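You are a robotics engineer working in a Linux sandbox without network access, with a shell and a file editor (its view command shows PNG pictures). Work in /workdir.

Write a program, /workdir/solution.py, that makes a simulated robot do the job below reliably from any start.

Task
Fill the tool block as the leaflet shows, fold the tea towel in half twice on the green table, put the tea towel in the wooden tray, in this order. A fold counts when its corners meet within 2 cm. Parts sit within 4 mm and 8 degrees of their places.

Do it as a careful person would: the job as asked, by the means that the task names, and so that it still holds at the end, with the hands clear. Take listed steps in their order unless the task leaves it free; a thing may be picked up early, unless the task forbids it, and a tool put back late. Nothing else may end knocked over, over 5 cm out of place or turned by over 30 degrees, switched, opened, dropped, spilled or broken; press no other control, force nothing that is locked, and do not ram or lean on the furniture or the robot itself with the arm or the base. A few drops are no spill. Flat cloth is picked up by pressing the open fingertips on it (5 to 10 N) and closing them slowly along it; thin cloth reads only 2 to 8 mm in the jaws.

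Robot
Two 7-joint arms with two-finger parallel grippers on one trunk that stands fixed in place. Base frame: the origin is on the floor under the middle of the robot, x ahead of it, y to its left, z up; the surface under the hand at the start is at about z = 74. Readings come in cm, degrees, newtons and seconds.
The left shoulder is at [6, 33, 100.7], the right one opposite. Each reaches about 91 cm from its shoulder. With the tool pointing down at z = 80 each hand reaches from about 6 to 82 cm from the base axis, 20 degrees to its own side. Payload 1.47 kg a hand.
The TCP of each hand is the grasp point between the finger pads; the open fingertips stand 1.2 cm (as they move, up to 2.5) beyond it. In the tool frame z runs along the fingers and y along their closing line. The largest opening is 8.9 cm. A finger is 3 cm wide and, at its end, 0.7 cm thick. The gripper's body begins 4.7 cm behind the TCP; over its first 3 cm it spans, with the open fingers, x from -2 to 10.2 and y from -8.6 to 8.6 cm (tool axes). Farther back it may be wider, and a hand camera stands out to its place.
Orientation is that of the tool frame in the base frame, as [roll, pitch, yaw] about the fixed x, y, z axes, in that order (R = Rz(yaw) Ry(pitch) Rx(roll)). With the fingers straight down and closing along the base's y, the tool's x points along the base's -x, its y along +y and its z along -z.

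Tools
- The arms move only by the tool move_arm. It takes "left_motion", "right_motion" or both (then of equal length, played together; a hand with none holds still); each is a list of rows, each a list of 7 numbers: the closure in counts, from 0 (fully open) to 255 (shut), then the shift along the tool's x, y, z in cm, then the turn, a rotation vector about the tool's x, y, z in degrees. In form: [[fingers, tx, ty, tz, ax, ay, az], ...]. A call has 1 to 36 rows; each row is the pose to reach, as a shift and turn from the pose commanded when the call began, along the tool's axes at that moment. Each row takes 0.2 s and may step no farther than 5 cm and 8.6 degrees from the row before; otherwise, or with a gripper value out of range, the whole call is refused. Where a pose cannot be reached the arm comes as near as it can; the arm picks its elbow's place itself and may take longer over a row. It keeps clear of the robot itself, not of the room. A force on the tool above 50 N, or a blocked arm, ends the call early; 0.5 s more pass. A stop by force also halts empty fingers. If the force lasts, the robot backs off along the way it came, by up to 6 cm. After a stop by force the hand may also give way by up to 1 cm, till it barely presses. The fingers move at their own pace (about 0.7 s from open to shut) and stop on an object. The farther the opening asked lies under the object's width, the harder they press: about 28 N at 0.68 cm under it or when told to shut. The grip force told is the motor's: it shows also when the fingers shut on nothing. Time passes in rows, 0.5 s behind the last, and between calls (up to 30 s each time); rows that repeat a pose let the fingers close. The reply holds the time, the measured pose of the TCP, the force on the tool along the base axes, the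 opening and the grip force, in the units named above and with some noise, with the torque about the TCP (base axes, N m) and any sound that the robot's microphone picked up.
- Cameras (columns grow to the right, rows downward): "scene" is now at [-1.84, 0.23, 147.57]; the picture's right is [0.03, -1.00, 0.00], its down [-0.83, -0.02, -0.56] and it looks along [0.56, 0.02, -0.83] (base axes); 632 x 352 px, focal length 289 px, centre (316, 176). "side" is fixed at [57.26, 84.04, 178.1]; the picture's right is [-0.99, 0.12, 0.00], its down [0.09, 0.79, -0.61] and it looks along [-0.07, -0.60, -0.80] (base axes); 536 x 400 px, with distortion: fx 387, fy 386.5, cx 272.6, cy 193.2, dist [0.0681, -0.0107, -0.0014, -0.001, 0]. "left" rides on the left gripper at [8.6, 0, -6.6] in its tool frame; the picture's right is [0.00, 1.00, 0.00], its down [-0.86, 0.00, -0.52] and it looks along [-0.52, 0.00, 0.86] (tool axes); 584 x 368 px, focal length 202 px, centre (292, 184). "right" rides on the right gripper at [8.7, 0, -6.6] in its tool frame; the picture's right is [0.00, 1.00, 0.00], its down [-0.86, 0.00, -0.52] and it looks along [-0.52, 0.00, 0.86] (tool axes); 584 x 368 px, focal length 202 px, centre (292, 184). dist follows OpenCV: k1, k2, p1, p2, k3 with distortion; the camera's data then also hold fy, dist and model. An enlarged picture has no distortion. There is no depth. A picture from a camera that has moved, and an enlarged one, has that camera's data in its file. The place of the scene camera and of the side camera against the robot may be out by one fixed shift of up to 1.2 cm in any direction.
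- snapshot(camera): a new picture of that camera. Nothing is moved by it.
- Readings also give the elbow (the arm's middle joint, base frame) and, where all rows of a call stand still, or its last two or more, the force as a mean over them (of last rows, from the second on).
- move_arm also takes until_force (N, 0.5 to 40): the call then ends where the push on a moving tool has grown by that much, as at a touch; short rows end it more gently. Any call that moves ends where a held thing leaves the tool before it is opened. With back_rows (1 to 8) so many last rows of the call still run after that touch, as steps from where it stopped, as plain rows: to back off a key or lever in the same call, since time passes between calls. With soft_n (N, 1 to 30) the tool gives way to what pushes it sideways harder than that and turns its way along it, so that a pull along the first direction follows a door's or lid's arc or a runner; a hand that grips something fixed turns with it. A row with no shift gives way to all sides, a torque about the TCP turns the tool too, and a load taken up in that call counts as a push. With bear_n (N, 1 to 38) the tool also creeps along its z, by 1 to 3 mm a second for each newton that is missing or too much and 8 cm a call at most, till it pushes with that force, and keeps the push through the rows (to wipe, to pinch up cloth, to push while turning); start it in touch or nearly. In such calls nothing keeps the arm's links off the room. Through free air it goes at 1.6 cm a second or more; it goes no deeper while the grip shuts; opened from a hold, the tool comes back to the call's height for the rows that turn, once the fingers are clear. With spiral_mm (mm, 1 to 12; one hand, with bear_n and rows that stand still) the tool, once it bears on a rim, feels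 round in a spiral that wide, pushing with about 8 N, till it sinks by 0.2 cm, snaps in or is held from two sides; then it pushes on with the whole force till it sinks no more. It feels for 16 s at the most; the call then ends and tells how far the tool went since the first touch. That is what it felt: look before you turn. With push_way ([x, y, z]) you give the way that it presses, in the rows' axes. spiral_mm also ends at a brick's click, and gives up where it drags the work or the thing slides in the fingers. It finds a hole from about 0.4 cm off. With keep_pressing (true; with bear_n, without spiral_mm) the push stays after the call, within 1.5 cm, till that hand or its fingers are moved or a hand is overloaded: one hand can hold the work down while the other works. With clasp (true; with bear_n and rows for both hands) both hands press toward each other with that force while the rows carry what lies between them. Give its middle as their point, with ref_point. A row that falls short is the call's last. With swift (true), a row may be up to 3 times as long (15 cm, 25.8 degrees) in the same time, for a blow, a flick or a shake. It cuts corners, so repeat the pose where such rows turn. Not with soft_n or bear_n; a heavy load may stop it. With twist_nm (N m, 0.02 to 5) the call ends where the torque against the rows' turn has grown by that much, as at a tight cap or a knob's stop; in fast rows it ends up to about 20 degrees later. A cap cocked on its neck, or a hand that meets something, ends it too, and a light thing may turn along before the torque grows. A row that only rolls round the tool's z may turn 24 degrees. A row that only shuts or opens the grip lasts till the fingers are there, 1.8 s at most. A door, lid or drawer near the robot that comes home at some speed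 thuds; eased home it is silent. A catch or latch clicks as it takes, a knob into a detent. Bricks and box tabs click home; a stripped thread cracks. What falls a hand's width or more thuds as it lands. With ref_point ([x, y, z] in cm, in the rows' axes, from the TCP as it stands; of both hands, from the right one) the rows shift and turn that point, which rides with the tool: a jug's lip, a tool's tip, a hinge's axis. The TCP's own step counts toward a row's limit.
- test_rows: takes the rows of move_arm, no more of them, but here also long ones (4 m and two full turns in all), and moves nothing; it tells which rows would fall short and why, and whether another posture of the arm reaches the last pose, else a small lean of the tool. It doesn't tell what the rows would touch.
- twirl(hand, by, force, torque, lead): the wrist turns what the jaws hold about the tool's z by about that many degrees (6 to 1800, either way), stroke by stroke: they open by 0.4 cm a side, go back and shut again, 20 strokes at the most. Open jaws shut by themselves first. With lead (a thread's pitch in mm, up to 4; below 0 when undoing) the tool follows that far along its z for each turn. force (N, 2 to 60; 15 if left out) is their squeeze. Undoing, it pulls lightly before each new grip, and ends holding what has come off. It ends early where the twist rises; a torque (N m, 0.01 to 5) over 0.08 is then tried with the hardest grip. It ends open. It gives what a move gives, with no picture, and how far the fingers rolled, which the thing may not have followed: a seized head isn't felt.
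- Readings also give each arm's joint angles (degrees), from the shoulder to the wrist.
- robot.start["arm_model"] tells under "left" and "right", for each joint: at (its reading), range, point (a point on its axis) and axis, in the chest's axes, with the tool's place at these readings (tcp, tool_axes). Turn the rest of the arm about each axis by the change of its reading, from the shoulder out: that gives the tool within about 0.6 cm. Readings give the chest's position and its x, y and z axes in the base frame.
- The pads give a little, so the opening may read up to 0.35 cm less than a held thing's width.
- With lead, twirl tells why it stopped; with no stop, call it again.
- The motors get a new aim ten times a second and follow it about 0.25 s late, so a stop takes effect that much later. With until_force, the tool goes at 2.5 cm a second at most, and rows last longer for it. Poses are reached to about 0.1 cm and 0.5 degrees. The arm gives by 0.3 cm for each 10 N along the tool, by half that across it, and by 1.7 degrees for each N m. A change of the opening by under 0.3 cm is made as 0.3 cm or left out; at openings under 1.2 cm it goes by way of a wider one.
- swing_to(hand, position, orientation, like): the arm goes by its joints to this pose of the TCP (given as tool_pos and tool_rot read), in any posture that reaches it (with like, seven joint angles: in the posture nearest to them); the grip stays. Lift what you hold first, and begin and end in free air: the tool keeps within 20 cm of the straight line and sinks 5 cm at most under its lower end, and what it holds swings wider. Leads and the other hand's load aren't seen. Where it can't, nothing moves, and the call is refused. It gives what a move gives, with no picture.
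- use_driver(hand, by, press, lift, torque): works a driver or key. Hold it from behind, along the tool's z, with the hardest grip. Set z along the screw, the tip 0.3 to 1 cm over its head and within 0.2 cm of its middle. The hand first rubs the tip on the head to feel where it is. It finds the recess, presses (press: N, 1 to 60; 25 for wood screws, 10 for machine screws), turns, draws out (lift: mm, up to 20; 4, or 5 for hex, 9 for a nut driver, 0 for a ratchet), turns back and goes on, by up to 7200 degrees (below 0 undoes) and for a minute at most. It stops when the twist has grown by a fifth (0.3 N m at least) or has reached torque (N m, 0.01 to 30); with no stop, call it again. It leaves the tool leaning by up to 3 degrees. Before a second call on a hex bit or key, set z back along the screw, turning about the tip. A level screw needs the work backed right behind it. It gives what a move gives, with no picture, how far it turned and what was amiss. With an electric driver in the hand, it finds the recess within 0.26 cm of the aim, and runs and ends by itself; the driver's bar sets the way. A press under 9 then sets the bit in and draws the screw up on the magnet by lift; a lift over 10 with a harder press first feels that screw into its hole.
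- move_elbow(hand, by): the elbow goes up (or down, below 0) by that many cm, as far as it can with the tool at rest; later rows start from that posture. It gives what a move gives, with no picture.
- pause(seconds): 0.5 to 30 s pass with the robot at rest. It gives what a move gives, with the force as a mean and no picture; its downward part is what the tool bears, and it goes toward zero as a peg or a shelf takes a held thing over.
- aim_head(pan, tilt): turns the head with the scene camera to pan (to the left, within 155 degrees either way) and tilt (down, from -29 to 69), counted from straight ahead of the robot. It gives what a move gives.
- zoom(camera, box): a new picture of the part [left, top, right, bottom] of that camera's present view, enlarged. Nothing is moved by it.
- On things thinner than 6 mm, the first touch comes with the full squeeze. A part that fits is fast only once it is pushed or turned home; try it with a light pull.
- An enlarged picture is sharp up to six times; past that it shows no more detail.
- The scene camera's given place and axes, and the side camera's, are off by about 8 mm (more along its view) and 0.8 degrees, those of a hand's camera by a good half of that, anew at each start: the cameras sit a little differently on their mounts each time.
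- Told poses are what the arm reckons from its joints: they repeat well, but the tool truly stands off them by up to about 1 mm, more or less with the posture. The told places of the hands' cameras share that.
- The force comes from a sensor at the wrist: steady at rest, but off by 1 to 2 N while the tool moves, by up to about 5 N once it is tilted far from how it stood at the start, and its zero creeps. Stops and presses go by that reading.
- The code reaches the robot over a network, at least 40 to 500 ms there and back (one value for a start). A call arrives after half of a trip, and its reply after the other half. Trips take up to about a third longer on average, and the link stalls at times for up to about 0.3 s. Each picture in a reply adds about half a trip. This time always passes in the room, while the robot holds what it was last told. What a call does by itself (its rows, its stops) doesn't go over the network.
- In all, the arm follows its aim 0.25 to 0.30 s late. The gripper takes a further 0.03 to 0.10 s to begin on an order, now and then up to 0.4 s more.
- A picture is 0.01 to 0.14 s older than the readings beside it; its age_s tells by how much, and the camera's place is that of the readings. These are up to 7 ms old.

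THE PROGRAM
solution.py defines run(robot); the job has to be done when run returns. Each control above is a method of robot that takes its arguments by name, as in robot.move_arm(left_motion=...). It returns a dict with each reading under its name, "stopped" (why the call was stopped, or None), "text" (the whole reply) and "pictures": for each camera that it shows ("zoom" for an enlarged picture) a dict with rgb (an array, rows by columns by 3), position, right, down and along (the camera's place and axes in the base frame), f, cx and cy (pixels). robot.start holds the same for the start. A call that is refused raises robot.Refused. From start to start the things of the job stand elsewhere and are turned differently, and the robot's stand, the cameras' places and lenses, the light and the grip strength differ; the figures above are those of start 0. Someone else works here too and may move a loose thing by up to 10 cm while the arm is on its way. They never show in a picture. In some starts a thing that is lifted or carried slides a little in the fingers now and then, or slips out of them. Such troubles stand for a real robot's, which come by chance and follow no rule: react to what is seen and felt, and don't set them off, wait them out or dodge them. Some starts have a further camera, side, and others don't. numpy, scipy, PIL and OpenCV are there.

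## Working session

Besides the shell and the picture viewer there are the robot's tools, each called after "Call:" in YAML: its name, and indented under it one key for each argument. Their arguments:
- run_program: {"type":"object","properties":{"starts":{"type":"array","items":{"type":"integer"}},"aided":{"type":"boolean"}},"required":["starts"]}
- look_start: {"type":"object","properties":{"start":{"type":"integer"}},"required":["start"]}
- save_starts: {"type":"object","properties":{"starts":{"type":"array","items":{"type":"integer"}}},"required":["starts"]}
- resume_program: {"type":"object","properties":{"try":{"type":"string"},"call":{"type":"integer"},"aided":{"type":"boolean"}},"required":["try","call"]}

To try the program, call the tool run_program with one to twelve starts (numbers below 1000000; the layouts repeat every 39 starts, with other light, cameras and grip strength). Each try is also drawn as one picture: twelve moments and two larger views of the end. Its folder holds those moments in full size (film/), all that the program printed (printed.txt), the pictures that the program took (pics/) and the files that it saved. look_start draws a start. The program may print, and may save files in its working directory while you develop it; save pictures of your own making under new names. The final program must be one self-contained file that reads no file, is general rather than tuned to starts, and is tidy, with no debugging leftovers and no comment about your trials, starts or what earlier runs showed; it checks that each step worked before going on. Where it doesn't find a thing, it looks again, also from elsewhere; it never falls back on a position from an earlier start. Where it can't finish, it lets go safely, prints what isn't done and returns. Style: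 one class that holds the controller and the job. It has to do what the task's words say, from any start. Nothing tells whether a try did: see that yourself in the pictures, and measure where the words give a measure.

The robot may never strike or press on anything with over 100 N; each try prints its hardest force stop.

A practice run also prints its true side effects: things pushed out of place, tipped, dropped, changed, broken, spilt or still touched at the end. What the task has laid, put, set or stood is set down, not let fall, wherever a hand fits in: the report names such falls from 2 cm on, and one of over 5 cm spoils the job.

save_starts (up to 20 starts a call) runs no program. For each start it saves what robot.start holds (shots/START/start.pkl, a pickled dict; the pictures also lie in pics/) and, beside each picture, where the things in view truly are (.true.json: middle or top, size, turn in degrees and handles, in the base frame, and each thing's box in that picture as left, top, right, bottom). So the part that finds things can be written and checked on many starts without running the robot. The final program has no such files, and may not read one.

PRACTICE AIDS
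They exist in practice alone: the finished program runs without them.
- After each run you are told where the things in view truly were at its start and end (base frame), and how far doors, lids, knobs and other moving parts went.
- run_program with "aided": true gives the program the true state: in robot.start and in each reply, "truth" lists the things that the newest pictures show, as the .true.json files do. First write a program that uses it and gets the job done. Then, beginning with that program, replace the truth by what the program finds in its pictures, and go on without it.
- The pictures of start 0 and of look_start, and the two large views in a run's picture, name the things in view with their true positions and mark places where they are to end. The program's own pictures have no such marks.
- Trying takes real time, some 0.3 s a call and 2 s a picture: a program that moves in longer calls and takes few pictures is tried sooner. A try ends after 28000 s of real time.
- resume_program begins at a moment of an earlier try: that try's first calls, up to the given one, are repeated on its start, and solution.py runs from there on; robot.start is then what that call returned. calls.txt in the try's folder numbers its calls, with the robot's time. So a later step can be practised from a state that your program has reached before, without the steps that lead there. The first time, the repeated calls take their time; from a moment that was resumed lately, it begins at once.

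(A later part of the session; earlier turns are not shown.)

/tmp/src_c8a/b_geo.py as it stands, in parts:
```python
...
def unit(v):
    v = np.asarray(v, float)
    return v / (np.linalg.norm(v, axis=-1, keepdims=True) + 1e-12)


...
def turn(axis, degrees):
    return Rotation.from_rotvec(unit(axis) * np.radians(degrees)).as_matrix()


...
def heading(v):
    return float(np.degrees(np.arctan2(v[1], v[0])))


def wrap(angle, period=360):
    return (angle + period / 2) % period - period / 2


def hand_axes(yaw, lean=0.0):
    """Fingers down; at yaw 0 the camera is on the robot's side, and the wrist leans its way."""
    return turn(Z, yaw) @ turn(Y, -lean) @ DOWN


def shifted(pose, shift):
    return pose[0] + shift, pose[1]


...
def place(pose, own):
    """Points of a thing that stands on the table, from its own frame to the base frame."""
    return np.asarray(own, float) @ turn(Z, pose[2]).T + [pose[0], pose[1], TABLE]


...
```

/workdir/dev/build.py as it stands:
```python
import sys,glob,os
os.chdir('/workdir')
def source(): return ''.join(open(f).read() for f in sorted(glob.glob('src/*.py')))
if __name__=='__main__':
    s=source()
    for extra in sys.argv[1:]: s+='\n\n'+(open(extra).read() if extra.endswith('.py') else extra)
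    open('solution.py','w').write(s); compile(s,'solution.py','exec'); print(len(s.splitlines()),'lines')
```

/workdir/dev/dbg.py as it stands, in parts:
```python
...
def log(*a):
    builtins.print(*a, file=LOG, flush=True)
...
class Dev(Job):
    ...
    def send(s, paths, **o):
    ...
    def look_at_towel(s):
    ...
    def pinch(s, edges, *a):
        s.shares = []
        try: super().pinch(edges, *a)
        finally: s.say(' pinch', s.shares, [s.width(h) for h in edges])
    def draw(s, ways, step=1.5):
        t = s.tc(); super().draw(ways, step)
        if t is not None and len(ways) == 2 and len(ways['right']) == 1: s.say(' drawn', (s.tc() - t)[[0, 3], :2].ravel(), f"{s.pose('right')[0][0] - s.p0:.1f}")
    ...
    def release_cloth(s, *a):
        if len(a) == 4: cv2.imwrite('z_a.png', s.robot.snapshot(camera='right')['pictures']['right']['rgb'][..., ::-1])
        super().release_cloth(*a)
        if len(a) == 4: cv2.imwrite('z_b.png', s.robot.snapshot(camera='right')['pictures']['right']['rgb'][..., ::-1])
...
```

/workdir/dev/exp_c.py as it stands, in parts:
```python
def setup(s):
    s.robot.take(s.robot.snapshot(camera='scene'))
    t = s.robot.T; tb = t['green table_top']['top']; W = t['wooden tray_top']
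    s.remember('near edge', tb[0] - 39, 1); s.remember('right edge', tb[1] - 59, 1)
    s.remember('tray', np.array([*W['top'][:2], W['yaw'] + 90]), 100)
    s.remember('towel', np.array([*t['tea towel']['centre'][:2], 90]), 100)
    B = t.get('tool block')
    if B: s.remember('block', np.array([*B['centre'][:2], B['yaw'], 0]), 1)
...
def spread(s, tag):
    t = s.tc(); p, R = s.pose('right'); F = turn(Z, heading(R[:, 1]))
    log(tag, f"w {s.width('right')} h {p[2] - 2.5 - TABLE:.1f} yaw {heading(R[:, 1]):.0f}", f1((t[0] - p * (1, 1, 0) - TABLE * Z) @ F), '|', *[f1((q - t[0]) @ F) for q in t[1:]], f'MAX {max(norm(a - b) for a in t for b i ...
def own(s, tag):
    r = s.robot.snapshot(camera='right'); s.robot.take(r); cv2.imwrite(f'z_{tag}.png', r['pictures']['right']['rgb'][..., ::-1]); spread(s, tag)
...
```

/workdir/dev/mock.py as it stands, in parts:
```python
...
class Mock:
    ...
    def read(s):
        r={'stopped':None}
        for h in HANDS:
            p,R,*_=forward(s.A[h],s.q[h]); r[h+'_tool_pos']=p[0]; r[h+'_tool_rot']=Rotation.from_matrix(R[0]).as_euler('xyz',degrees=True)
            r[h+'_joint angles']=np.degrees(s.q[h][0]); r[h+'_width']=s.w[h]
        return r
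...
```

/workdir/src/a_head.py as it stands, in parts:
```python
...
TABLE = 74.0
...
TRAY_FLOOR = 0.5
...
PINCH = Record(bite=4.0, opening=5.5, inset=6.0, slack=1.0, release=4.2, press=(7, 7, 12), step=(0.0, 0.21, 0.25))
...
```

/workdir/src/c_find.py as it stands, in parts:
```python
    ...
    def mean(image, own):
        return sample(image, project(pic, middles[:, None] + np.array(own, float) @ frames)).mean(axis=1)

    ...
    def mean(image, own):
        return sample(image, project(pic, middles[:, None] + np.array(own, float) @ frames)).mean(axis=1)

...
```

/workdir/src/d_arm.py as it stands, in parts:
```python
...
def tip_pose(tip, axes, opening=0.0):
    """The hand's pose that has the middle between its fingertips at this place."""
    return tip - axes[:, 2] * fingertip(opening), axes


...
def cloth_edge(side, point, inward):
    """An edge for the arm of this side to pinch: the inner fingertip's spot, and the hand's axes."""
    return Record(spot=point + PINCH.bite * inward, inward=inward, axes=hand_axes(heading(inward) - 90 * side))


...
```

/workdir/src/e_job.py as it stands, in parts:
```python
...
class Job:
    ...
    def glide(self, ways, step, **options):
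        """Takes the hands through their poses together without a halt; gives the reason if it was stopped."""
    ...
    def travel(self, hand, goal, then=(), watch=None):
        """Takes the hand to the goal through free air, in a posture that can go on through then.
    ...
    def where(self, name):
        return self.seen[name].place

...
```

```bash
cd /workdir; grep -n "def \|^class " src/b_geo.py src/c_find.py; sed -n '/^def cloth_edge/,$p' src/b_geo.py; echo ------OLD; sed -n '/^def tray_way/,/^def /p' /tmp/src_c8a/*.py; sed -n '/def lay_in_tray/,/def put_towel_away/p' /tmp/src_c8a/e_job.py; cat dev/exp_c.py dev/resume.py dev/dbg.py dev/last.sh
```

```text
src/b_geo.py:5:def unit(v):
src/b_geo.py:10:def norm(v):
src/b_geo.py:14:def turn(axis, degrees):
src/b_geo.py:18:def turn_between(a, b):
src/b_geo.py:23:def heading(v):
src/b_geo.py:27:def wrap(angle, period=360):
src/b_geo.py:31:def hand_axes(yaw, lean=0.0):
src/b_geo.py:36:def shifted(pose, shift):
src/b_geo.py:40:def between(a, b, step, degrees, count=None):
src/b_geo.py:48:def place(pose, own):
src/b_geo.py:53:def within_footprint(pose, size, points, margin=0.0):
src/b_geo.py:58:def box_corners(size):
src/b_geo.py:62:def solid(centre, axes, half, margin=0.0, round_=False):
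src/b_geo.py:68:def distance_to(body, points):
src/b_geo.py:77:def frame_along(axis):
src/b_geo.py:83:def part_solids(colour, foot, frame, margin=0.0):
src/b_geo.py:94:def fingertip(width):
src/b_geo.py:100:def hand_pieces(width):
src/b_geo.py:128:def finger_outline(width):
src/b_geo.py:141:def arc_outline(centre, frame, radius, angles, bulge=0.0):
src/b_geo.py:148:def cylinder_outline(eye, foot, axis, radius, length, sides, ends=(0.0, 0.0), span=70):
src/b_geo.py:165:def develop(raw, eye, mount, balance=None):
src/b_geo.py:189:def project(pic, points):
src/b_geo.py:194:def sample(image, pixels):
src/b_geo.py:203:def colour_map(pic, name):
src/b_geo.py:205:    def within(value, limits, soft):
src/b_geo.py:217:def silhouette(pic, points, grow=0.0):
src/b_geo.py:229:def covered(pic, clouds, grow):
src/b_geo.py:237:def top_view(pic, image, height):
src/b_geo.py:244:def blobs(mask, least_area):
src/b_geo.py:251:def bounding_box(points):
src/b_geo.py:257:def outline_pixels(pic, outline):
src/b_geo.py:267:def fit_outline(pic, model, start, spread, reaches, inside, prior=None):
src/b_geo.py:294:        def misses(v):
src/b_geo.py:297:        def residuals(step):
src/b_geo.py:305:def fit_mount(pic, hand_pose, width):
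src/b_geo.py:312:    def model(x):
src/c_find.py:5:def find_table(pic):
src/c_find.py:17:def match_rim(pic, colour, inner, outer, pose, stages):
src/c_find.py:37:def leaflet_points():
src/c_find.py:42:def find_leaflet(pic, near_edge):
src/c_find.py:46:    def front(y, up):
src/c_find.py:61:def search_block(pic, allowed):
src/c_find.py:86:def fit_block(pic, pose, reaches=(0.6, 0.3, 0.12, 0.06)):
src/c_find.py:93:    def model(x):
src/c_find.py:98:    def inside(pixels):
src/c_find.py:114:def search_tray(pic, block):
src/c_find.py:126:def tray_corners(pose):
src/c_find.py:130:def fit_tray(pic, pose, reach):
src/c_find.py:138:def towel_points(pic, allowed, height=0.1):
src/c_find.py:150:def find_towel(pic, allowed):
src/c_find.py:159:def towel_corners(pic, allowed, height):
src/c_find.py:181:def outline_of(corners, grow):
src/c_find.py:187:def towel_lies_at(pic, corners, tolerance):
src/c_find.py:194:def folds_of(corners, tolerance):
src/c_find.py:201:def find_tool(pic, colour, allowed):
src/c_find.py:210:        def handle(x):
src/c_find.py:214:        def model(x):
src/c_find.py:234:def standing_vials(pic, match, ground, middles):
src/c_find.py:239:    def mean(image, own):
src/c_find.py:251:def facing(pic, middles, axes):
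src/c_find.py:258:def lying_vials(pic, match, ground, middles):
src/c_find.py:264:    def mean(image, own):
src/c_find.py:275:def vial_surface(pic, foot, axis, places, spread):
src/c_find.py:282:def neck_contrast(pic, foot, axis):
src/c_find.py:288:def vial_colour(pic, foot, axis):
src/c_find.py:298:def fit_vial(pic, colour, foot, axis):
src/c_find.py:303:    def pose(x):
src/c_find.py:312:def fit_lying_vial(pic, colour, foot, axis):
src/c_find.py:321:def find_vials(pic, allowed, ground, fallen):
src/c_find.py:350:def shows_bare_table(pic, colour, foot, axis):
src/c_find.py:357:def shows_part(pic, colour, foot, axis):
src/c_find.py:365:def find_again(pic, colour, foot, axis):
src/c_find.py:372:def part_outline(eye, colour, foot, axis):
src/c_find.py:380:def fit_part(pic, colour, foot, axis, axes, spread, reaches=(0.5, 0.25, 0.12, 0.06)):
src/c_find.py:390:    def pose(x):
------OLD
def tray_way(edge, depth, tray):
    """The way on which the folded towel is drawn by its closed edge round and into the tray."""
    middle, onward = place(tray, (0, 0, 0)), turn(Z, wrap(tray[2], 180)) @ -Y
    spin = wrap(heading(onward) - heading(-edge.inward))
    bend, gate = min(abs(spin) / 60, 1), middle - onward * np.clip((middle - edge.spot) @ onward, 4.5, 12)
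    guides = np.array([edge.spot, edge.spot - 9 * bend * edge.inward, gate - 14 * bend * onward, gate])
    way = []
    for t in np.linspace(0, 1, 10):
        point = np.array([(1 - t) ** 3, 3 * t * (1 - t) ** 2, 3 * t ** 2 * (1 - t), t ** 3]) @ guides
        way.append(tip_pose(point + Z * min(2.5 + 9 * t, 6), turn(Z, t * spin) @ edge.axes))
    end = middle + onward * (depth / 2 - PINCH.bite + 0.7)
    return way + [tip_pose(point, way[-1][1]) for point in (end - 8 * onward + 6 * Z, end - 2 * onward + 4.5 * Z, end + 2.5 * Z)]


def free_routes(start, goal, width, bodies, load=None):
    def lay_in_tray(self, corners):
        """The right hand draws the folded towel by its closed edge into the tray, which it keeps in sight."""
        sides = np.roll(corners, -1, axis=0) - corners
        first = np.argmax((sides @ (X + Y) > 0) * np.linalg.norm(sides, axis=1))
        inward, point = np.cross(Z, unit(sides[first])), corners[first] + 0.47 * sides[first]
        depth = 2 * (corners.mean(axis=0) - point) @ inward
        edge = cloth_edge(-1, point + Z * TRAY_FLOOR * within_footprint(self.where("tray"), TRAY_SIZE, point), inward)
        self.pinch({"right": edge}, {"right": tray_way(edge, depth, self.where("tray"))}, corners, 2)
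        for stretch in (slice(0, 6), slice(6, 10), slice(10, None)):
            if stretch.start:
                self.note_tray(self.picture("right"))
            self.draw({"right": tray_way(edge, depth, self.where("tray"))[stretch]})
        self.release_cloth(["right"])
        self.remember("towel", self.where("tray"), 1, True)

    def put_towel_away(self):
def setup(s):
    s.robot.take(s.robot.snapshot(camera='scene'))
    t = s.robot.T; tb = t['green table_top']['top']; W = t['wooden tray_top']
    s.remember('near edge', tb[0] - 39, 1); s.remember('right edge', tb[1] - 59, 1)
    s.remember('tray', np.array([*W['top'][:2], W['yaw'] + 90]), 100)
    s.remember('towel', np.array([*t['tea towel']['centre'][:2], 90]), 100)
    B = t.get('tool block')
    if B: s.remember('block', np.array([*B['centre'][:2], B['yaw'], 0]), 1)
def f1(v): return '(' + ' '.join(f'{x:.1f}' for x in v) + ')'
def spread(s, tag):
    t = s.tc(); p, R = s.pose('right'); F = turn(Z, heading(R[:, 1]))
    log(tag, f"w {s.width('right')} h {p[2] - 2.5 - TABLE:.1f} yaw {heading(R[:, 1]):.0f}", f1((t[0] - p * (1, 1, 0) - TABLE * Z) @ F), '|', *[f1((q - t[0]) @ F) for q in t[1:]], f'MAX {max(norm(a - b) for a in t for b in t):.2f}')
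def own(s, tag):
    r = s.robot.snapshot(camera='right'); s.robot.take(r); cv2.imwrite(f'z_{tag}.png', r['pictures']['right']['rgb'][..., ::-1]); spread(s, tag)
def far_edge(s, corners, at=.47):
    sides = np.roll(corners, -1, axis=0) - corners
    first = np.argmax((sides @ (X + Y) > 0) * np.linalg.norm(sides, axis=1))
    inward, point = np.cross(Z, unit(sides[first])), corners[first] + at * sides[first]
    return cloth_edge(-1, point, inward), 2 * (corners.mean(axis=0) - point) @ inward

def hang_way(edge, depth, tray, V):
    middle, onward = place(tray, (0, 0, 0)), turn(Z, wrap(tray[2], 180)) @ -Y
    L = depth - PINCH.bite; axes = turn(Z, wrap(heading(onward) - heading(-edge.inward))) @ edge.axes
    tail0, tail1 = edge.spot + L * edge.inward, middle - onward * depth / 2 + TRAY_FLOOR * Z
    up = [tip_pose(tail0 - a * L * edge.inward + b * L * Z, edge.axes) for a, b in V['up']]
    top = [tip_pose(tail1 + V['down'][0][0] * L * onward + (V['up'][-1][1] * L) * Z, axes)]
    return up + top + [tip_pose(tail1 + a * L * onward + b * L * Z, axes) for a, b in V['down']]
def sheet(tags):
    ims = [cv2.imread(f'z_{k}.png')[:300, 92:492] for k in tags]; ims += [ims[0] * 0] * (-len(ims) % 4)
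    cv2.imwrite('sheet.png', cv2.resize(np.vstack([np.hstack(ims[i:i + 4]) for i in range(0, len(ims), 4)]), None, fx=.7, fy=.7, interpolation=cv2.INTER_AREA))

def right_edge(s, c, inset):
    nr, fr, fl, nl = c; inward = unit(nl + fl - nr - fr); away = np.cross(inward, Z)
    point = nr + inset * away
    return cloth_edge(1, point, inward), 2 * (c.mean(axis=0) - point) @ inward, (c.mean(axis=0) - point) @ away
def hang_way(edge, depth, off, tray, V):
    middle, onward = place(tray, (0, 0, 0)), turn(Z, wrap(tray[2], 180)) @ X * V.get('way', 1)
    L = depth - PINCH.bite; spin = turn(Z, wrap(heading(onward) - heading(-edge.inward))); axes = spin @ edge.axes
    tail0, tail1 = edge.spot + L * edge.inward, middle - onward * (depth / 2 + V.get('back', .5)) + TRAY_FLOOR * Z - spin @ np.cross(edge.inward, Z) * off
    up = [tip_pose(tail0 - a * L * edge.inward + b * L * Z, edge.axes) for a, b in V['up']]
    top = [tip_pose(tail1 + V['down'][0][0] * L * onward + (V['up'][-1][1] * L) * Z, axes)]
    return up + top + [tip_pose(tail1 + a * L * onward + b * L * Z, axes) for a, b in V['down']], onward
def MAIN(s):
    PINCH.press = (7, 7, V.get('press', 20)); PINCH.step = (0, .21, V.get('step', .4))
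    setup(s); c = s.look_at_towel(); edge, depth, off = right_edge(s, c, V.get('inset', 6))
    way, onward = hang_way(edge, depth, off, s.where('tray'), V)
    s.pinch({'right': edge}, {'right': way}, c, 2); own(s, 'pinch')
    for k, pose in enumerate(way):
        s.draw({'right': [pose]}); own(s, f'{k}')
    s.release_cloth(['right'], onward, V.get('drop', .5)); own(s, 'end'); s.look_at_towel(); own(s, 'look'); sheet(['pinch', *range(len(way)), 'end', 'look'])

MODEL = {'left': {'at': [76.05, -22.1, -65.59, 118.24, -21.04, 72.41, -161.21], 'range': [[-175.0, 175.0], [-116.0, 118.0], [-175.0, 175.0], [-3.0, 181.0], [-175.0, 175.0], [-95.0, 178.0], [-175.0, 175.0]], 'point': [[6.0, 33.0, 0.0], [6.0, 33.0, 0.0], [3.34, 43.7, 27.15], [8.47, 42.9, 27.96], [42.35, 34.33, 24.53], [42.35, 34.33, 24.53], [49.55, 31.88, 14.84]], 'axis': [[0.0, 0.0, -1.0], [0.9705, 0.2411, 0.0], [0.0907, -0.3651, -0.9265], [0.1978, 0.9184, -0.3426], [-0.9028, 0.3068, 0.3015], [0.3217, 0.9468, -0.0002], [-0.0007, 0.0005, 1.0]], 'slides': [False, False, False, False, False, False, False], 'tcp': [49.56, 31.87, -0.14], 'tool_axes': [[-1.0, -0.0004, -0.0007], [-0.0004, 1.0, -0.0005], [0.0007, -0.0005, -1.0]]}, 'right': {'at': [60.46, -21.44, -21.35, 116.56, -7.68, 83.6, -138.74], 'range': [[-175.0, 175.0], [-116.0, 118.0], [-175.0, 175.0], [-3.0, 181.0], [-175.0, 175.0], [-95.0, 178.0], [-175.0, 175.0]], 'point': [[6.0, -33.0, 0.0], [6.0, -33.0, 0.0], [0.72, -42.32, 27.27], [4.63, -39.3, 29.06], [31.51, -17.03, 32.86], [31.51, -17.03, 32.86], [37.22, -12.01, 23.16]], 'axis': [[0.0, 0.0, 1.0], [-0.87, 0.4931, 0.0], [-0.1802, -0.318, 0.9308], [-0.6432, 0.754, 0.133], [0.7462, 0.6563, -0.1118], [-0.6604, 0.7509, 0.0003], [-0.0005, 0.0, -1.0]], 'slides': [False, False, False, False, False, False, False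], 'tcp': [37.21, -12.01, 8.18], 'tool_axes': [[-1.0, -0.0012, 0.0005], [-0.0012, 1.0, 0.0], [-0.0005, 0.0, -1.0]]}}
CHEST = [-0.0, -0.0, 100.7]
_run = run
def run(robot):
    st = robot.start
    st.setdefault('arm_model', MODEL); st.setdefault('chest position', CHEST)
    st['pictures'] = dict(st.get('pictures') or {})
    for h in HANDS:
        if h not in st['pictures']:
            r = robot.snapshot(camera=h); st['pictures'][h] = r['pictures'][h]
            if r.get('truth'): st['truth'] = list(st.get('truth') or []) + r['truth']
    _run(robot)
# ---- development wrapper: logs to log.txt, compares with the truth in aided runs
import time, traceback, pickle, builtins
np.set_printoptions(precision=2, suppress=True, linewidth=220)
LOG = open('log.txt', 'w')
def log(*a):
    builtins.print(*a, file=LOG, flush=True)
def print(*a):
    log('!!', *a)
LEN = dict(red=15.2, blue=14.2, yellow=14.2, purple=14.8, pink=15.0)
TNAME = {c: ('little ' + n if c in TOOLS else n) for c, n in NAMES.items()}
class Spy:
    def __init__(s, robot):
        s.r, s.start, s.Refused, s.n, s.T, s.t, s.npic, s.recs = robot, robot.start, robot.Refused, 0, {}, 0, 0, []
        s.take(robot.start)
    def take(s, r):
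        for t in r.get('truth') or []:
            k = t['name'] + ('_top' if 'top' in t else '')
            o = s.T.get(k)
            if o and 'centre' in t and 'shirt' not in k and 'towel' not in k and norm(np.subtract(t['centre'], o['centre'])) > 1.5 and k not in s.busy:
                log(f'   [{s.n}] truth moved', k, o['centre'], '->', t['centre'], t.get('yaw'), t.get('tilt'))
            s.T[k] = t
    busy = ()
    def __getattr__(s, name):
        def call(**kw):
            s.n += 1
            r = getattr(s.r, name)(**kw)
            s.t = r.get('time_s', s.t); s.take(r)
            if r.get('pictures'): s.npic += 1
            if r.get('stopped') and 'as much as was asked' not in r['stopped']: log(f'   [{s.n}] stopped:', r['stopped'][:160])
            i = r['text'].lower().find('sound')
            if i >= 0: log(f'   [{s.n}]', r['text'][i:i + 100].replace('\n', ' '))
            return r
        return call
class Dev(Job):
    def say(s, *a): log(f'[{s.robot.n} p{s.robot.npic} t{s.robot.t:.0f}]', *a)
    def tr(s, colour): return s.robot.T.get(TNAME[colour])
    def err(s, colour, foot, axis):
        t = s.tr(colour)
        if not t: return ''
        return f"err {foot + axis * LEN.get(colour, 6) / 2 - t['centre']} yaw {t['yaw']} tilt {t['tilt']}"
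    inhand = {}
    def send(s, paths, **o):
        r = super().send(paths, **o)
        if 'spiral_mm' in o: s.say(' SPIRAL', s.reading['text'][:200].replace('\n', ' '))
        elif 'push_way' in o: s.say(' PUSH', s.pose('left')[0] - paths['left'][0][0])
        for h, L in s.load.items():
            t = L and s.tr(L.colour)
            if t:
                p, R = s.pose(h); c = (t['centre'] - p) @ R; o = s.inhand.get(h)
                if o and o[0] is L and norm(c - o[1]) > 0.25:
                    s.say(' SLID', L.colour, 'hand', c - o[1], 'base', R @ (c - o[1]), 'tilt', t['tilt'], f'exp {np.degrees(np.arccos((R @ L.axis)[2])):.0f}', 'w', s.width(h), 'h', f'{p[2] - TABLE:.0f}')
                    o = None
                if not o or o[0] is not L: s.inhand[h] = (L, c)
        return r
    def picture(s, hand, raw=None):
        raw = raw or s.robot.snapshot(camera=hand)['pictures'][hand]
        s.robot.recs.append(dict(n=s.robot.n, hand=hand, raw={**raw, 'rgb': cv2.imencode('.png', raw['rgb'])[1]}, reading={k: v for k, v in s.reading.items() if k not in ('pictures', 'text', 'truth', 'arm_model')},
                                 truth=dict(s.robot.T), mount=s.mount[hand], load=pickle.dumps(s.load), seen=pickle.dumps(s.seen), seated=set(s.seated)))
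        return super().picture(hand, raw)
    def look_round(s):
        super().look_round()
        s.say('mounts', s.mount['left'], s.mount['right'], 'missing', s.missing())
        for c in KIND:
            if c in s.seen and s.tr(c) and norm((s.where(c)[0] + s.where(c)[1] * LEN.get(c, 6) / 2 - s.tr(c)['centre'])) > 0.6: s.say('survey', c, s.err(c, *s.where(c)))
    def pick(s, plan):
        s.robot.busy = ()
        s.say('pick', plan.colour, plan.hand, 'aside' * plan.aside, f'yaw {plan.yaw:.0f} lean {plan.lean} open {plan.opening:.1f}')
        super().pick(plan)
    def note_parts(s, pic, expected=None, **k):
        m = s.missing(); r = super().note_parts(pic, expected, **k)
        if r: s.robot.busy = (TNAME[expected],); s.say(' hover', s.err(expected, *s.where(expected)))
        for c in (m - s.missing()) & KIND.keys():
            if s.failures[c]: s.say(' refound', c, *(['in hole'] if c in s.seated else [*s.where(c), s.err(c, *s.where(c))]))
        return r
    def measure_load(s, pic, hand):
        L = s.load[hand]; f = L.foot
        super().measure_load(pic, hand)
        p, R = s.pose(hand)
        s.say(' load', L.foot - f, s.err(L.colour, p + R @ L.foot, R @ L.axis))
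    def note_block(s, pic, hand):
        r = super().note_block(pic, hand); t = s.robot.T.get('tool block')
        if s.load[hand] and (not r or not t or norm((s.where('block')[:2] - t['centre'][:2])) > 0.12): s.say(' block', r, s.where('block') - [*t['centre'][:2], t['yaw'], 0] if t else s.where('block'))
        return r
    def let_go(s, hand, opening):
        L = s.load[hand]; p, R = s.pose(hand)
        if L: s.say(' let go at', p + R @ L.foot - (s.seat(L.colour) if not L.aside else 0))
        super().let_go(hand, opening)
    def insert(s, hand, way):
        c = s.load[hand].colour; super().insert(hand, way); t = s.robot.T.get('tool block')
        if c in s.seated: s.say(' seated', s.err(c, s.seat(c), Z), f"dyaw {wrap(s.tr(c)['yaw'] - t['yaw'], 180):.0f}" if t and c in TOOLS else '')
    def look_from(s, *a):
        if s.seated or s.failures: s.say(' look', a[0], np.array(a[1:]).round(), s.missing())
        return super().look_from(*a)
    def swing(s, hand, pose, posture):
        super().swing(hand, pose, posture); s.say(' swing', hand, np.degrees(s.joints(hand)[0] - posture).round())
    def tc(s): return np.array(s.robot.T['tea towel']['own_corners']) if 'tea towel' in s.robot.T else None
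    def look_at_towel(s):
        c = super().look_at_towel(); t = s.tc(); n = folds_of(c, 9)
        msg = f'towel folds {n} sides {np.linalg.norm(c - np.roll(c, -1, axis=0), axis=1).round(1)}'
        if t is not None:
            if n == 0: msg += f' err {(c - t)[:, :2].ravel().round(1)}'
            elif n == 1: msg += f' err {(c - t)[[0, 3], :2].ravel().round(1)} miss {t[1] - t[0]} {t[2] - t[3]}'
            W = s.robot.T['wooden tray_top']
            if n == 2:
                F = turn(Z, wrap(W['yaw'] + 90, 180) - 90) if norm(t[0] - W['top']) < 15 and t[0][2] > 74.45 else np.eye(3)
                msg += f' miss {(t[1] - t[0]) @ F} {(t[2] - t[0]) @ F} {(t[3] - t[0]) @ F} MAX {max(norm(a - b) for a in t for b in t):.2f}'
            if n == 2: msg += f" tray err {wrap(s.where('tray') - [*W['top'][:2], W['yaw'] + 90], 180).round(1)} off {((s.robot.T['tea towel']['centre'] - np.array(W['top'])) @ turn(Z, W['yaw'] + 90))[:2].round(1)}"
        s.say(msg); return c
    def load_share(s, hand, edge, rest):
        r = super().load_share(hand, edge, rest); s.shares = getattr(s, 'shares', []) + [round(float(r), 2)]; return r
    def pinch(s, edges, *a):
        s.shares = []
        try: super().pinch(edges, *a)
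        finally: s.say(' pinch', s.shares, [s.width(h) for h in edges])
    def draw(s, ways, step=1.5):
        t = s.tc(); super().draw(ways, step)
        if t is not None and len(ways) == 2 and len(ways['right']) == 1: s.say(' drawn', (s.tc() - t)[[0, 3], :2].ravel(), f"{s.pose('right')[0][0] - s.p0:.1f}")
    def draw_aside(s, c, f): s.say(' aside', f, round(s.lack_of_room(c, f), 1)); super().draw_aside(c, f)
    def release_cloth(s, *a):
        if len(a) == 4: cv2.imwrite('z_a.png', s.robot.snapshot(camera='right')['pictures']['right']['rgb'][..., ::-1])
        super().release_cloth(*a)
        if len(a) == 4: cv2.imwrite('z_b.png', s.robot.snapshot(camera='right')['pictures']['right']['rgb'][..., ::-1])
    def fold_lengthwise(s, c): s.p0 = c[1][0] - 4.6; super().fold_lengthwise(c)
def run(robot):
    job = Dev(Spy(robot)); t0 = time.time()
    try:
        MAIN(job)
    except Exception:
        log(traceback.format_exc())
    job.say('END', f'real {time.time() - t0:.0f}', 'cpu', round(time.process_time()))
    pickle.dump(job.robot.recs, open('recs.pkl', 'wb'))
def MAIN(job): job.run()
#!/bin/bash
d=$(ls -d runs/* | tail -1); echo $d; sed -E 's/ +/ /g; s/\[ /[/g; s/ \]/]/g;s/([ (\[-])0\./\1./g' $d/log.txt | cut -c1-170; cp $d/sheet.png view/a.png 2>/dev/null
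```

View /workdir/view/a.png

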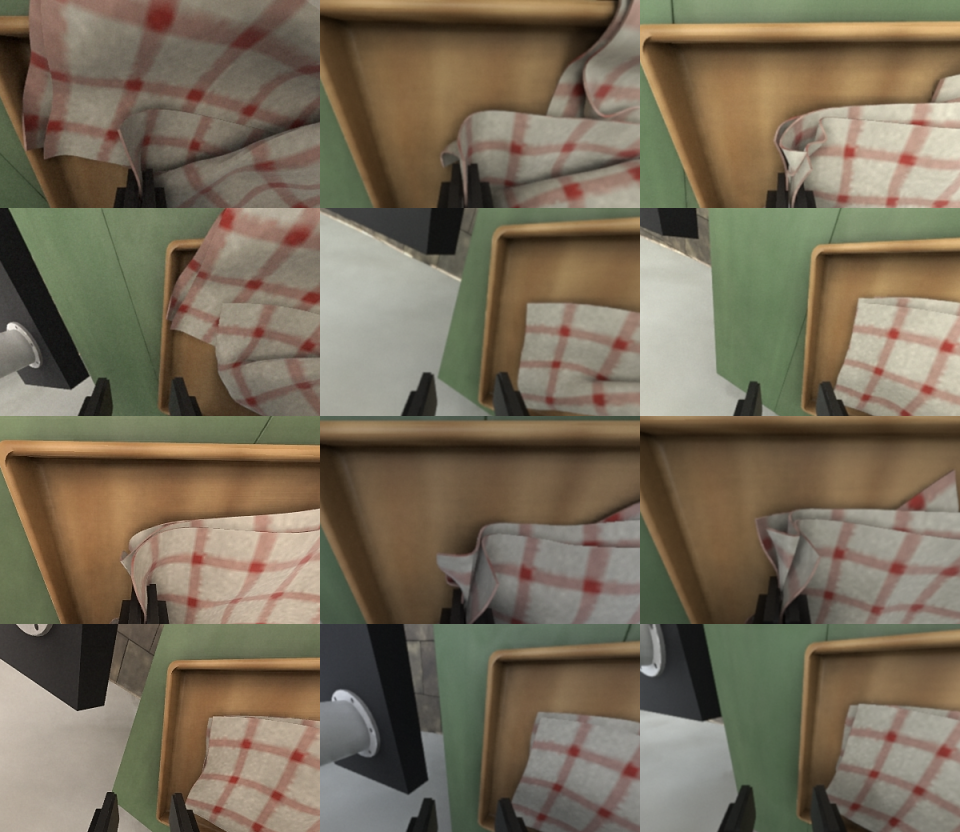

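```bash
cd /workdir; python - <<'E'
s=open('dev/exp_c.py').read()
s=s[:s.index('def hang_way')]+'''
def sheet(tags):
    ims = [cv2.imread(f'z_{k}.png')[:300, 92:492] for k in tags]; ims += [ims[0] * 0] * (-len(ims) % 4)
    cv2.imwrite('sheet.png', cv2.resize(np.vstack([np.hstack(ims[i:i + 4]) for i in range(0, len(ims), 4)]), None, fx=.6, fy=.6, interpolation=cv2.INTER_AREA))
def left_edge(s, c, inset):
    nr, fr, fl, nl = c; inward = -unit(nl + fl - nr - fr); away = np.cross(Z, inward)
    point = (nl + fl) / 2 + (inset - 7.2) * away
    return cloth_edge(-1, point, inward), 2 * (c.mean(axis=0) - point) @ inward, (c.mean(axis=0) - point) @ away
'''
open('dev/exp_h.py','w').write(s)
open('dev/exp_c.py','w').write('''
def hang_way(edge, depth, off, tray, V):
    middle, onward = place(tray, (0, 0, 0)), turn(Z, wrap(tray[2], 180)) @ X * V.get('way', 1)
    L = depth - PINCH.bite; spin = turn(Z, wrap(heading(onward) - heading(-edge.inward))); axes = spin @ edge.axes
    tail0, tail1 = edge.spot + L * edge.inward, middle - onward * (depth / 2 + V.get('back', .5)) + TRAY_FLOOR * Z - spin @ np.cross(Z, edge.inward) * off
    up = [tip_pose(tail0 - a * L * edge.inward + b * L * Z, edge.axes) for a, b in V['up']]
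    top = [tip_pose(tail1 + V['down'][0][0] * L * onward + (V['up'][-1][1] * L) * Z, axes)]
    return up + top + [tip_pose(tail1 + a * L * onward + b * L * Z, turn(np.cross(Z, onward), t) @ axes) for a, b, t in V['down']], onward
def MAIN(s):
    PINCH.press = (7, 7, V.get('press', 20)); PINCH.step = (0, .21, V.get('step', .33))
    setup(s); c = s.look_at_towel(); spread(s, 'start'); edge, depth, off = left_edge(s, c, V.get('inset', 7))
    way, onward = hang_way(edge, depth, off, s.where('tray'), V)
    s.pinch({'right': edge}, {'right': way}, c, 2); own(s, 'pinch')
    for k, pose in enumerate(way):
        s.draw({'right': [pose]}); own(s, f'{k}')
    s.release_cloth(['right']); own(s, 'end'); s.look_at_towel(); own(s, 'look'); sheet(['pinch', *range(len(way)), 'end', 'look'])
''')
E
python dev/build.py dev/dbg.py dev/exp_h.py dev/exp_c.py "V=dict(up=((.9,.3),(.6,.7),(.3,1.3)),down=((-.1,1.05,0),(.3,.9,0),(.7,.6,0),(.92,.3,0),(1,.12,0)))" dev/resume.py
```

```text
2228 lines
```

Call:
resume_program:
  try: "031_start7831"
  call: 35
  aided: true

```text
start 7831: the program ran to its end; ended at 134 s after 35 calls; force stops 0; side effects: none; picture: runs/041_start7831/film.png
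truly, at the start (base frame, cm): tool block middle [56.7, 27.6, 76.0], turned -86.0 degrees; little spade middle [36.3, 23.6, 74.7], turned -178.0 degrees; little rake middle [25.8, 26.4, 74.7], turned 170.0 degrees; little tamper middle [41.8, 18.1, 74.7], turned 173.0 degrees; little brush middle [31.5, 24.3, 74.7], turned 175.0 degrees; little dibber middle [46.9, 26.0, 74.7], turned 179.0 degrees; gravel vial middle [61.7, -0.4, 77.0], turned -83.0 degrees; sand vial middle [56.6, -10.2, 77.0], turned 167.0 degrees; charcoal vial middle [57.9, -15.8, 77.0], turned 168.0 degrees; chalk vial middle [75.0, -10.1, 77.0], turned -41.0 degrees; bark vial middle [67.8, -5.2, 77.0], turned -10.0 degrees; tea towel middle [38.1, -13.9, 74.1], its own corners [[24.5, -35.2, 74.1], [52.5, -33.8, 74.1], [51.1, 6.5, 74.1], [23.0, 5.1, 74.1]], 100% lying open; green table top [61.5, -10.0, 74.0], turned 90.0 degrees; wooden tray top [49.6, -47.1, 74.5], turned 90.0 degrees; tool block leaflet middle [77.8, 25.1, 87.3], turned -98.0 degrees; wooden tray middle [49.6, -47.1, 75.4], turned -90.0 degrees
truly, at the end (base frame, cm): tool block middle [56.7, 27.6, 76.0], turned -86.0 degrees; little spade middle [36.3, 23.6, 74.7], turned -178.0 degrees; little rake middle [25.8, 26.4, 74.7], turned 170.0 degrees; little tamper middle [41.8, 18.1, 74.7], turned 173.0 degrees; little brush middle [31.5, 24.3, 74.7], turned 175.0 degrees; little dibber middle [46.9, 26.0, 74.7], turned 179.0 degrees; gravel vial middle [61.7, -0.4, 77.0], turned -83.0 degrees; sand vial middle [56.6, -10.2, 77.0], turned 167.0 degrees; charcoal vial middle [57.9, -15.8, 77.0], turned 168.0 degrees; chalk vial middle [75.0, -10.1, 77.0], turned -41.0 degrees; bark vial middle [67.8, -5.2, 77.0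], turned -10.0 degrees; tea towel middle [50.0, -47.7, 75.0], its own corners [[41.5, -39.0, 74.6], [40.4, -40.9, 74.7], [38.7, -43.5, 74.6], [40.2, -43.2, 75.6]], 30% lying open; green table top [61.5, -10.0, 74.0], turned 90.0 degrees; wooden tray top [49.9, -47.9, 74.5], turned 92.0 degrees; folded yellow t-shirt middle [46.5, 66.8, 77.1], turned -89.0 degrees; folded yellow t-shirt middle [46.8, 67.2, 75.0], turned -91.0 degrees
```

```bash
cd /workdir; dev/last.sh
```

```text
runs/041_start7831
[3 p2 t88] towel folds 2 sides [14.7 21. 14.8 20.8] miss [.3 .4 .2] [. -.4 .3] [.4 .9 1.7] MAX 1.96 tray err [.2 -.2 .] off [11.9 -23.5]
start w .0 h 24.6 yaw 90 (-9.8 2.5 .1) | (.4 -.3 .2) (-.4 -.0 .3) (.9 -.4 1.7) MAX 1.96
[8 p3 t99] pinch [.29] [1.15]
pinch w 1.15 h .2 yaw 92 (-16.4 7.5 .1) | (.4 -.3 .2) (-.4 .0 .3) (.9 -.3 1.7) MAX 1.95
0 w .37 h 4.3 yaw 92 (-14.7 6.7 .1) | (.4 -.2 .2) (-.4 .0 .3) (1.3 -.2 1.7) MAX 2.21
1 w .37 h 11.8 yaw 91 (-9.6 7.1 .1) | (.4 -.2 .2) (-.3 -.1 .3) (1.1 -.4 .7) MAX 1.49
2 w .37 h 21.9 yaw 92 (-1.5 8.3 4.6) | (-.3 -1.2 -.4) (-.4 -3.2 -.8) (-.9 -3.8 1.1) MAX 4.04
3 w .33 h 22.4 yaw 2 (-1.5 8.5 5.4) | (.3 -1.2 -.8) (.4 -3.8 -1.3) (-.4 -3.8 .9) MAX 4.05
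4 w .33 h 18.1 yaw 2 (.1 9.3 1.3) | (.6 -1.4 -.7) (-1.3 -4.5 -1.2) (-2.3 -4.6 .7) MAX 5.20
5 w .33 h 15.7 yaw 2 (-3.9 9.3 .6) | (-1.3 -2.1 .0) (-5.9 -4.8 .4) (-5.0 -4.6 2.3) MAX 7.59
6 w .33 h 10.5 yaw 2 (-9.6 9.2 .6) | (-1.2 -2.0 .1) (-3.3 -4.4 .0) (-1.7 -4.1 .7) MAX 5.52
7 w .33 h 5.5 yaw 2 (-12.8 9.2 .6) | (-1.3 -1.9 .2) (-3.5 -4.4 .0) (-1.7 -4.1 .9) MAX 5.58
8 w .33 h 2.5 yaw 2 (-14.1 9.2 .6) | (-1.3 -1.9 .1) (-3.1 -4.5 .0) (-1.3 -4.2 1.0) MAX 5.44
end w 4.14 h 9.5 yaw 2 (-14.2 9.2 .6) | (-1.2 -1.9 .1) (-3.0 -4.4 .0) (-1.4 -4.2 1.0) MAX 5.30
[33 p15 t133] towel folds 2 sides [21.1 15. 20.7 17.1] miss [1.86 -1.17 .1] [4.4 -2.96 .] [4.15 -1.45 1.] MAX 5.30 tray err [.4 -.2 .] off [-.1 -.2]
look w .0 h 24.7 yaw 90 (-13.8 -7.9 .6) | (-1.9 1.1 .1) (-4.5 2.8 .0) (-4.2 1.3 1.0) MAX 5.30
[34 p16 t133] END real 223 cpu 2
```

View /workdir/view/a.png

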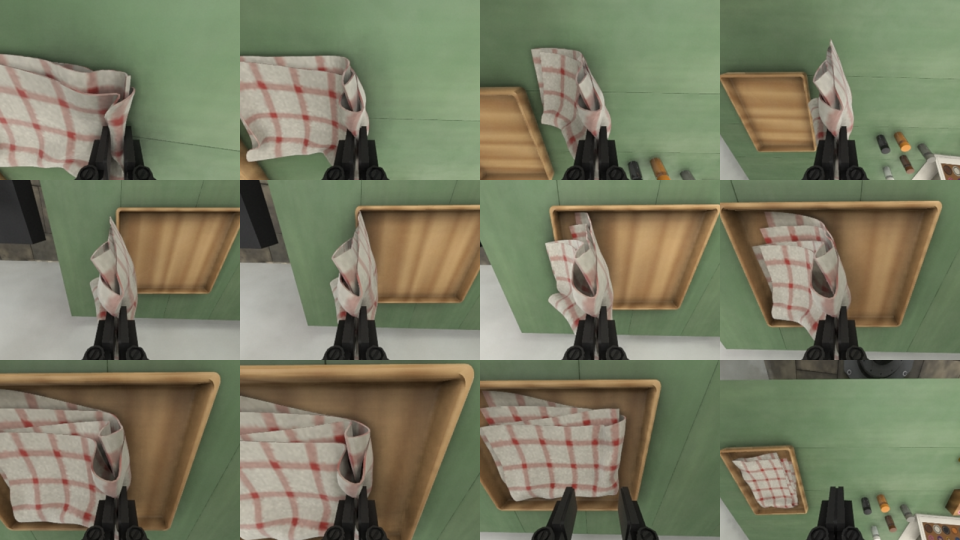

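```bash
cd /workdir; for d in runs/039* runs/040*; do echo $d; grep -E "pinch|folds 2" $d/log.txt | head -6 | tail -3 | sed -E 's/ +/ /g; s/\[ /[/g; s/ \]/]/g;s/([ (\[-])0\./\1./g' | cut -c1-150; done; sed -n 94,128p src/b_geo.py
```

```text
runs/039_start7801
[14 p3 t122] pinch [-.32, -.11, .33] [.43]
pinch w .43 h .3 yaw 82 (-1.9 4.4 .6) | (.4 .1 1.1) (.1 .4 1.6) (2.1 .2 4.1) MAX 4.61
[42 p15 t160] towel folds 2 sides [20.8 12.1 21.7 16.] miss [.4 1.5 .] [.4 1. .1] [.2 .9 1.1] MAX 1.55 tray err [1. . .] off [. 1.5]
runs/040_start12090
[42 p8 t100] pinch [.22] [1.29]
[56 p12 t137] towel folds 2 sides [26.6 10.6 21.6 13.2] miss [-1.49 -.01 1.2] [2.11 21.09 -1.4] [-2.93 4.25 -1.1] MAX 21.57 tray err [.2 .1 1.] off [-
[58 p13 t139] towel folds 2 sides [26.5 10.7 21.6 13.2] miss [-1.49 -.01 1.2] [2.11 21.09 -1.4] [-2.93 4.25 -1.1] MAX 21.57 tray err [.2 .3 .] off [-1
runs/040_start12094
[42 p8 t110] pinch [.27] [.31]
[54 p12 t139] towel folds 2 sides [9.2 20. 17.6 27.4] miss [.8 -.5 .] [-.2 -19.7 .5] [-2.7 -17.6 1.7] MAX 19.71 tray err [.2 .2 .] off [-3. -5.7]
[56 p13 t141] towel folds 2 sides [9.3 20.3 17.6 27.6] miss [.8 -.5 .] [-.2 -19.7 .5] [-2.7 -17.6 1.7] MAX 19.71 tray err [.2 .2 .] off [-3. -5.7]
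runs/040_start12100
[37 p7 t101] towel folds 2 sides [14.4 20.8 15.1 20.8] miss [.1 .3 .2] [-.4 -.9 .3] [.1 .2 1.3] MAX 1.57 tray err [.3 -.3 -.2] off [12.9 -27.1]
[46 p8 t123] pinch [-.01, .83] [.31]
[58 p12 t157] towel folds 2 sides [21.7 16.9 17.1 14.6] miss [2.92 -18.48 .] [3.11 -19.68 .] [3.46 -19.56 .6] MAX 19.92 tray err [.3 -.3 -.2] off [-2.
runs/040_start12101
[33 p7 t82] towel folds 2 sides [14. 20.7 14.3 20.8] miss [-.1 .5 .1] [-.3 -.6 .3] [-.2 .4 1.2] MAX 1.35 tray err [.1 .2 .3] off [-2.4 -27.5]
[44 p8 t110] pinch [-.11, 1.0, 1.0, .66] [.73]
[58 p12 t144] towel folds 2 sides [20.9 14.3 21.1 13.1] miss [-8.69 -12.3 .] [-8.3 -13.52 .] [-8.66 -13.07 1.] MAX 15.87 tray err [.1 .2 .3] off [-2. 
runs/040_start12120
[37 p7 t83] towel folds 2 sides [14.6 21. 15.3 20.8] miss [.1 .3 .2] [-.4 -.4 .3] [.1 .6 1.3] MAX 1.50 tray err [.5 -.1 .5] off [10.2 -24.7]
[42 p8 t94] pinch [.11] [.87]
[54 p12 t122] towel folds 2 sides [21.8 15.6 18.6 13.7] miss [6.07 -16.2 -.7] [2.73 -17.92 -.7] [3.01 -17.51 -.1] MAX 18.14 tray err [.3 -.1 .5] off [
runs/040_start12121
[45 p9 t110] towel folds 2 sides [14.5 20.6 14.5 20.8] miss [.1 .4 .2] [.1 -.6 .3] [.3 .7 1.5] MAX 1.78 tray err [.4 .5 .] off [12.3 -26.6]
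[56 p10 t131] pinch [.08, 1.0, .99, .29] [.94]
[68 p14 t160] towel folds 2 sides [20.9 14.6 21.1 13.3] miss [2. -12.1 .] [2.2 -13.7 .9] [2. -13. .8] MAX 13.90 tray err [.2 .1 -1.] off [-1.6 1.2]
def fingertip(width):
    """How far the fingertips stand beyond the TCP at this opening."""
    return np.sqrt(5.5 ** 2 - (np.clip(width, 0, FULL_OPENING) / 2 - 0.85) ** 2) - 3.02


@lru_cache(maxsize=None)
def hand_pieces(width):
    """Points on the hand's convex pieces, in its own frame; the last three are its camera."""
    t, w = fingertip(width), width / 2
    wide, bend = 5.5 + 0.35 * width, t - 7 - 0.11 * width
    finger = [((-1.55, 1.55, w, w + 0.7, t), (-1.6, 1.6, w, w + 0.7, t - 4.3)),
              ((-1.0, 1.0, w + 0.7, w + 1.3, t - 0.9), (-1.0, 1.0, w + 0.7, w + 1.3, t - 4.3)),
              ((-1.5, 1.5, w + 0.5, w + 1.7, t - 3.7), (-1.5, 1.5, w + 0.5, w + 2.0, t - 5.1)),
              ((-1.5, 1.5, w + 0.5, w + 2.0, t - 5.1), (-1.5, 1.5, 1.3, 2.7, -7.6)),
              ((-0.7, 0.7, w + 0.8, w + 2.0, t - 4.1), (-0.7, 0.7, wide - 1.8, wide, bend)),
              ((-0.7, 0.7, wide - 1.8, wide, bend), (-0.7, 0.7, 3.0, 5.2, -9.0))]
    shapes = [[(x0, x1, side * y0, side * y1, z) for x0, x1, y0, y1, z in piece]
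              for side in (-1, 1) for piece in finger]
    shapes += [((-2.4, 2.4, -5.2, 5.2, -4.7), (-3.7, 3.7, -5.0, 5.0, -15.0)),
               ((-3.8, 3.8, -5.3, 5.3, -15.0), (-3.8, 3.8, -5.3, 5.3, -18.0)),
               ((9.0, 10.2, -1.5, 1.5, -6.1), (7.2, 11.2, -1.5, 1.5, -8.0)),
               ((7.2, 11.2, -1.5, 1.5, -8.0), (8.2, 9.4, -1.5, 1.5, -10.1)),
               ((7.6, 9.2, -0.6, 0.6, -8.6), (2.8, 4.4, -0.6, 0.6, -12.3))]
    pieces = []
    for ends in shapes:
        corners = np.array([[[(x, y, e[4]) for x in e[:2]] for y in e[2:4]] for e in ends])
        counts = [int(np.linalg.norm(np.diff(corners, axis=k), axis=-1).max() / 0.9) + 2 for k in range(3)]
        points = ndimage.zoom(corners, [n / 2 for n in counts] + [1], order=1, mode="nearest")
        shell = np.ones(counts, bool)
        shell[1:-1, 1:-1, 1:-1] = False
        pieces.append(points[shell])
    return pieces


def finger_outline(width):
```

```bash
cd /workdir; cat > dev/exp_p.py <<'E'
def MAIN(s):
    setup(s); c = s.look_at_towel(); spread(s, 'start')
    nr, fr, fl, nl = c; left = unit(nl + fl - nr - fr); mid = c.mean(axis=0) + V.get('at', 0) * left; mid[2] = TABLE + .4
    axes = hand_axes(heading(left) - 90); W = 8.8
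    down = tip_pose(mid, axes, W); s.opening['right'] = W
    spin = V.get('spin', -90)
    way = [(down[0] + V['slide'] * np.array([0, -1, 0]) * k, turn(Z, spin * j) @ axes) for k, j in V['seq']]
    s.travel('right', shifted(down, 8 * Z), [down, *way]); s.glide({'right': [shifted(down, .6 * Z)]}, 2)
    s.send({'right': [s.pose('right')] * 6}, bear_n=V['press'], keep_pressing=True); own(s, 'press')
    for k, pose in enumerate(way):
        pose = shifted(pose, (s.pose('right')[0][2] - pose[0][2]) * Z)
        s.glide({'right': [pose]}, 1.0, bear_n=V['press'], keep_pressing=True); log(s.reading['right_ft_force'], s.reading['right_ft_torque']); own(s, f'{k}')
    s.glide({'right': [shifted(s.pose('right'), 10 * Z)]}, 2); own(s, 'end'); sheet(['press', *range(len(way)), 'end'])
E
python dev/build.py dev/dbg.py dev/exp_h.py dev/exp_p.py "V=dict(press=8,slide=-6,seq=((1,0),(1,.33),(1,.66),(1,1)))" dev/resume.py
```

```text
2225 lines
```

Call:
resume_program:
  try: "031_start7801"
  call: 37
  aided: true

```text
start 7801: the program ran to its end; ended at 112 s after 18 calls; force stops 0; side effects: none; picture: runs/042_start7801/film.png
truly, at the start (base frame, cm): tool block middle [61.5, 37.5, 76.0], turned -90.0 degrees; little spade middle [40.7, 29.3, 74.7], turned 171.0 degrees; little rake middle [31.8, 28.1, 74.7], turned 173.0 degrees; little tamper middle [45.3, 33.1, 74.7], turned -180.0 degrees; little brush middle [36.1, 31.4, 74.7], turned -180.0 degrees; little dibber middle [50.0, 26.7, 74.7], turned 167.0 degrees; gravel vial middle [78.3, -8.0, 77.0], turned -59.0 degrees; sand vial middle [63.2, -1.7, 77.0], turned -170.0 degrees; charcoal vial middle [73.3, -16.1, 77.0], turned 92.0 degrees; chalk vial middle [69.7, 6.3, 77.0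], turned 8.0 degrees; bark vial middle [69.9, -1.0, 77.0], turned 100.0 degrees; tea towel middle [43.7, -1.8, 74.1], its own corners [[27.3, -21.0, 74.1], [55.3, -23.5, 74.1], [59.4, 16.6, 74.1], [31.4, 19.1, 74.1]], 100% lying open; green table top [66.5, 0.0, 74.0], turned 90.0 degrees; wooden tray top [46.1, -38.9, 74.5], turned 99.0 degrees
truly, at the end (base frame, cm): tool block middle [61.5, 37.5, 76.0], turned -90.0 degrees; little spade middle [40.7, 29.3, 74.7], turned 171.0 degrees; little rake middle [31.8, 28.1, 74.7], turned 173.0 degrees; little tamper middle [45.3, 33.1, 74.7], turned -180.0 degrees; little brush middle [36.1, 31.4, 74.7], turned -180.0 degrees; little dibber middle [50.0, 26.7, 74.7], turned 167.0 degrees; gravel vial middle [78.3, -8.0, 77.0], turned -59.0 degrees; sand vial middle [63.2, -1.7, 77.0], turned -170.0 degrees; charcoal vial middle [73.3, -16.1, 77.0], turned 92.0 degrees; chalk vial middle [69.7, 6.3, 77.0], turned 8.0 degrees; bark vial middle [69.9, -1.0, 77.0], turned 100.0 degrees; tea towel middle [38.8, -4.9, 74.5], its own corners [[29.9, 2.5, 74.1], [30.1, 2.3, 74.3], [29.6, 3.0, 74.4], [30.4, 2.4, 75.2]], 27% lying open; green table top [66.5, 0.0, 74.0], turned 90.0 degrees; wooden tray top [46.1, -38.9, 74.5], turned 99.0 degrees; wooden tray middle [46.1, -38.9, 75.4], turned -81.0 degrees; folded yellow t-shirt middle [51.5, 76.8, 77.1], turned -89.0 degrees
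```

```bash
cd /workdir; dev/last.sh
```

```text
runs/042_start7801
[3 p2 t96] towel folds 2 sides [14.7 20.7 14.7 20.7] miss [.3 .2 .2] [-.4 -.2 .3] [.2 .5 1.2] MAX 1.32 tray err [.8 .2 -1.] off [3.6 -27.7]
start w .0 h 24.4 yaw 90 (-8.8 3.8 .1) | (.2 -.3 .2) (-.2 .4 .3) (.5 -.2 1.2) MAX 1.32
press w 8.88 h -.9 yaw 83 (-10.1 7.5 .1) | (.2 -.3 .2) (-.3 .4 .3) (.5 -.1 1.2) MAX 1.35
[.3, -2.5, 7.7] [-.17, .02, .02]
0 w 8.93 h -.9 yaw 83 (-10.2 7.6 .1) | (.2 -.3 .2) (-.3 .4 .3) (.5 -.1 1.2) MAX 1.35
[.2, .3, 7.1] [.07, .0, .1]
1 w 8.88 h -.9 yaw 53 (-10.1 7.4 .1) | (.2 -.3 .2) (-.3 .4 .3) (.6 -.1 1.2) MAX 1.33
[-.1, -.4, 8.8] [.0, .04, .12]
2 w 8.95 h -1.0 yaw 23 (-10.1 7.2 .1) | (.2 -.2 .2) (-.3 .5 .3) (.6 -.1 1.2) MAX 1.42
[-.4, 1.5, 5.7] [.03, .01, .0]
3 w 9.07 h -1.1 yaw -7 (-10.1 7.2 .1) | (.3 -.3 .2) (-.3 .4 .3) (.7 -.1 1.3) MAX 1.49
 [16] stopped: stopped in row 3 (right hand): the held thing left the tool; the commanded pose is now the measured one
end w 8.81 h 2.3 yaw -8 (-10.3 7.3 .1) | (.2 -.2 .2) (-.4 .5 .3) (.5 -.0 1.1) MAX 1.28
[17 p8 t111] END real 67 cpu 1
```

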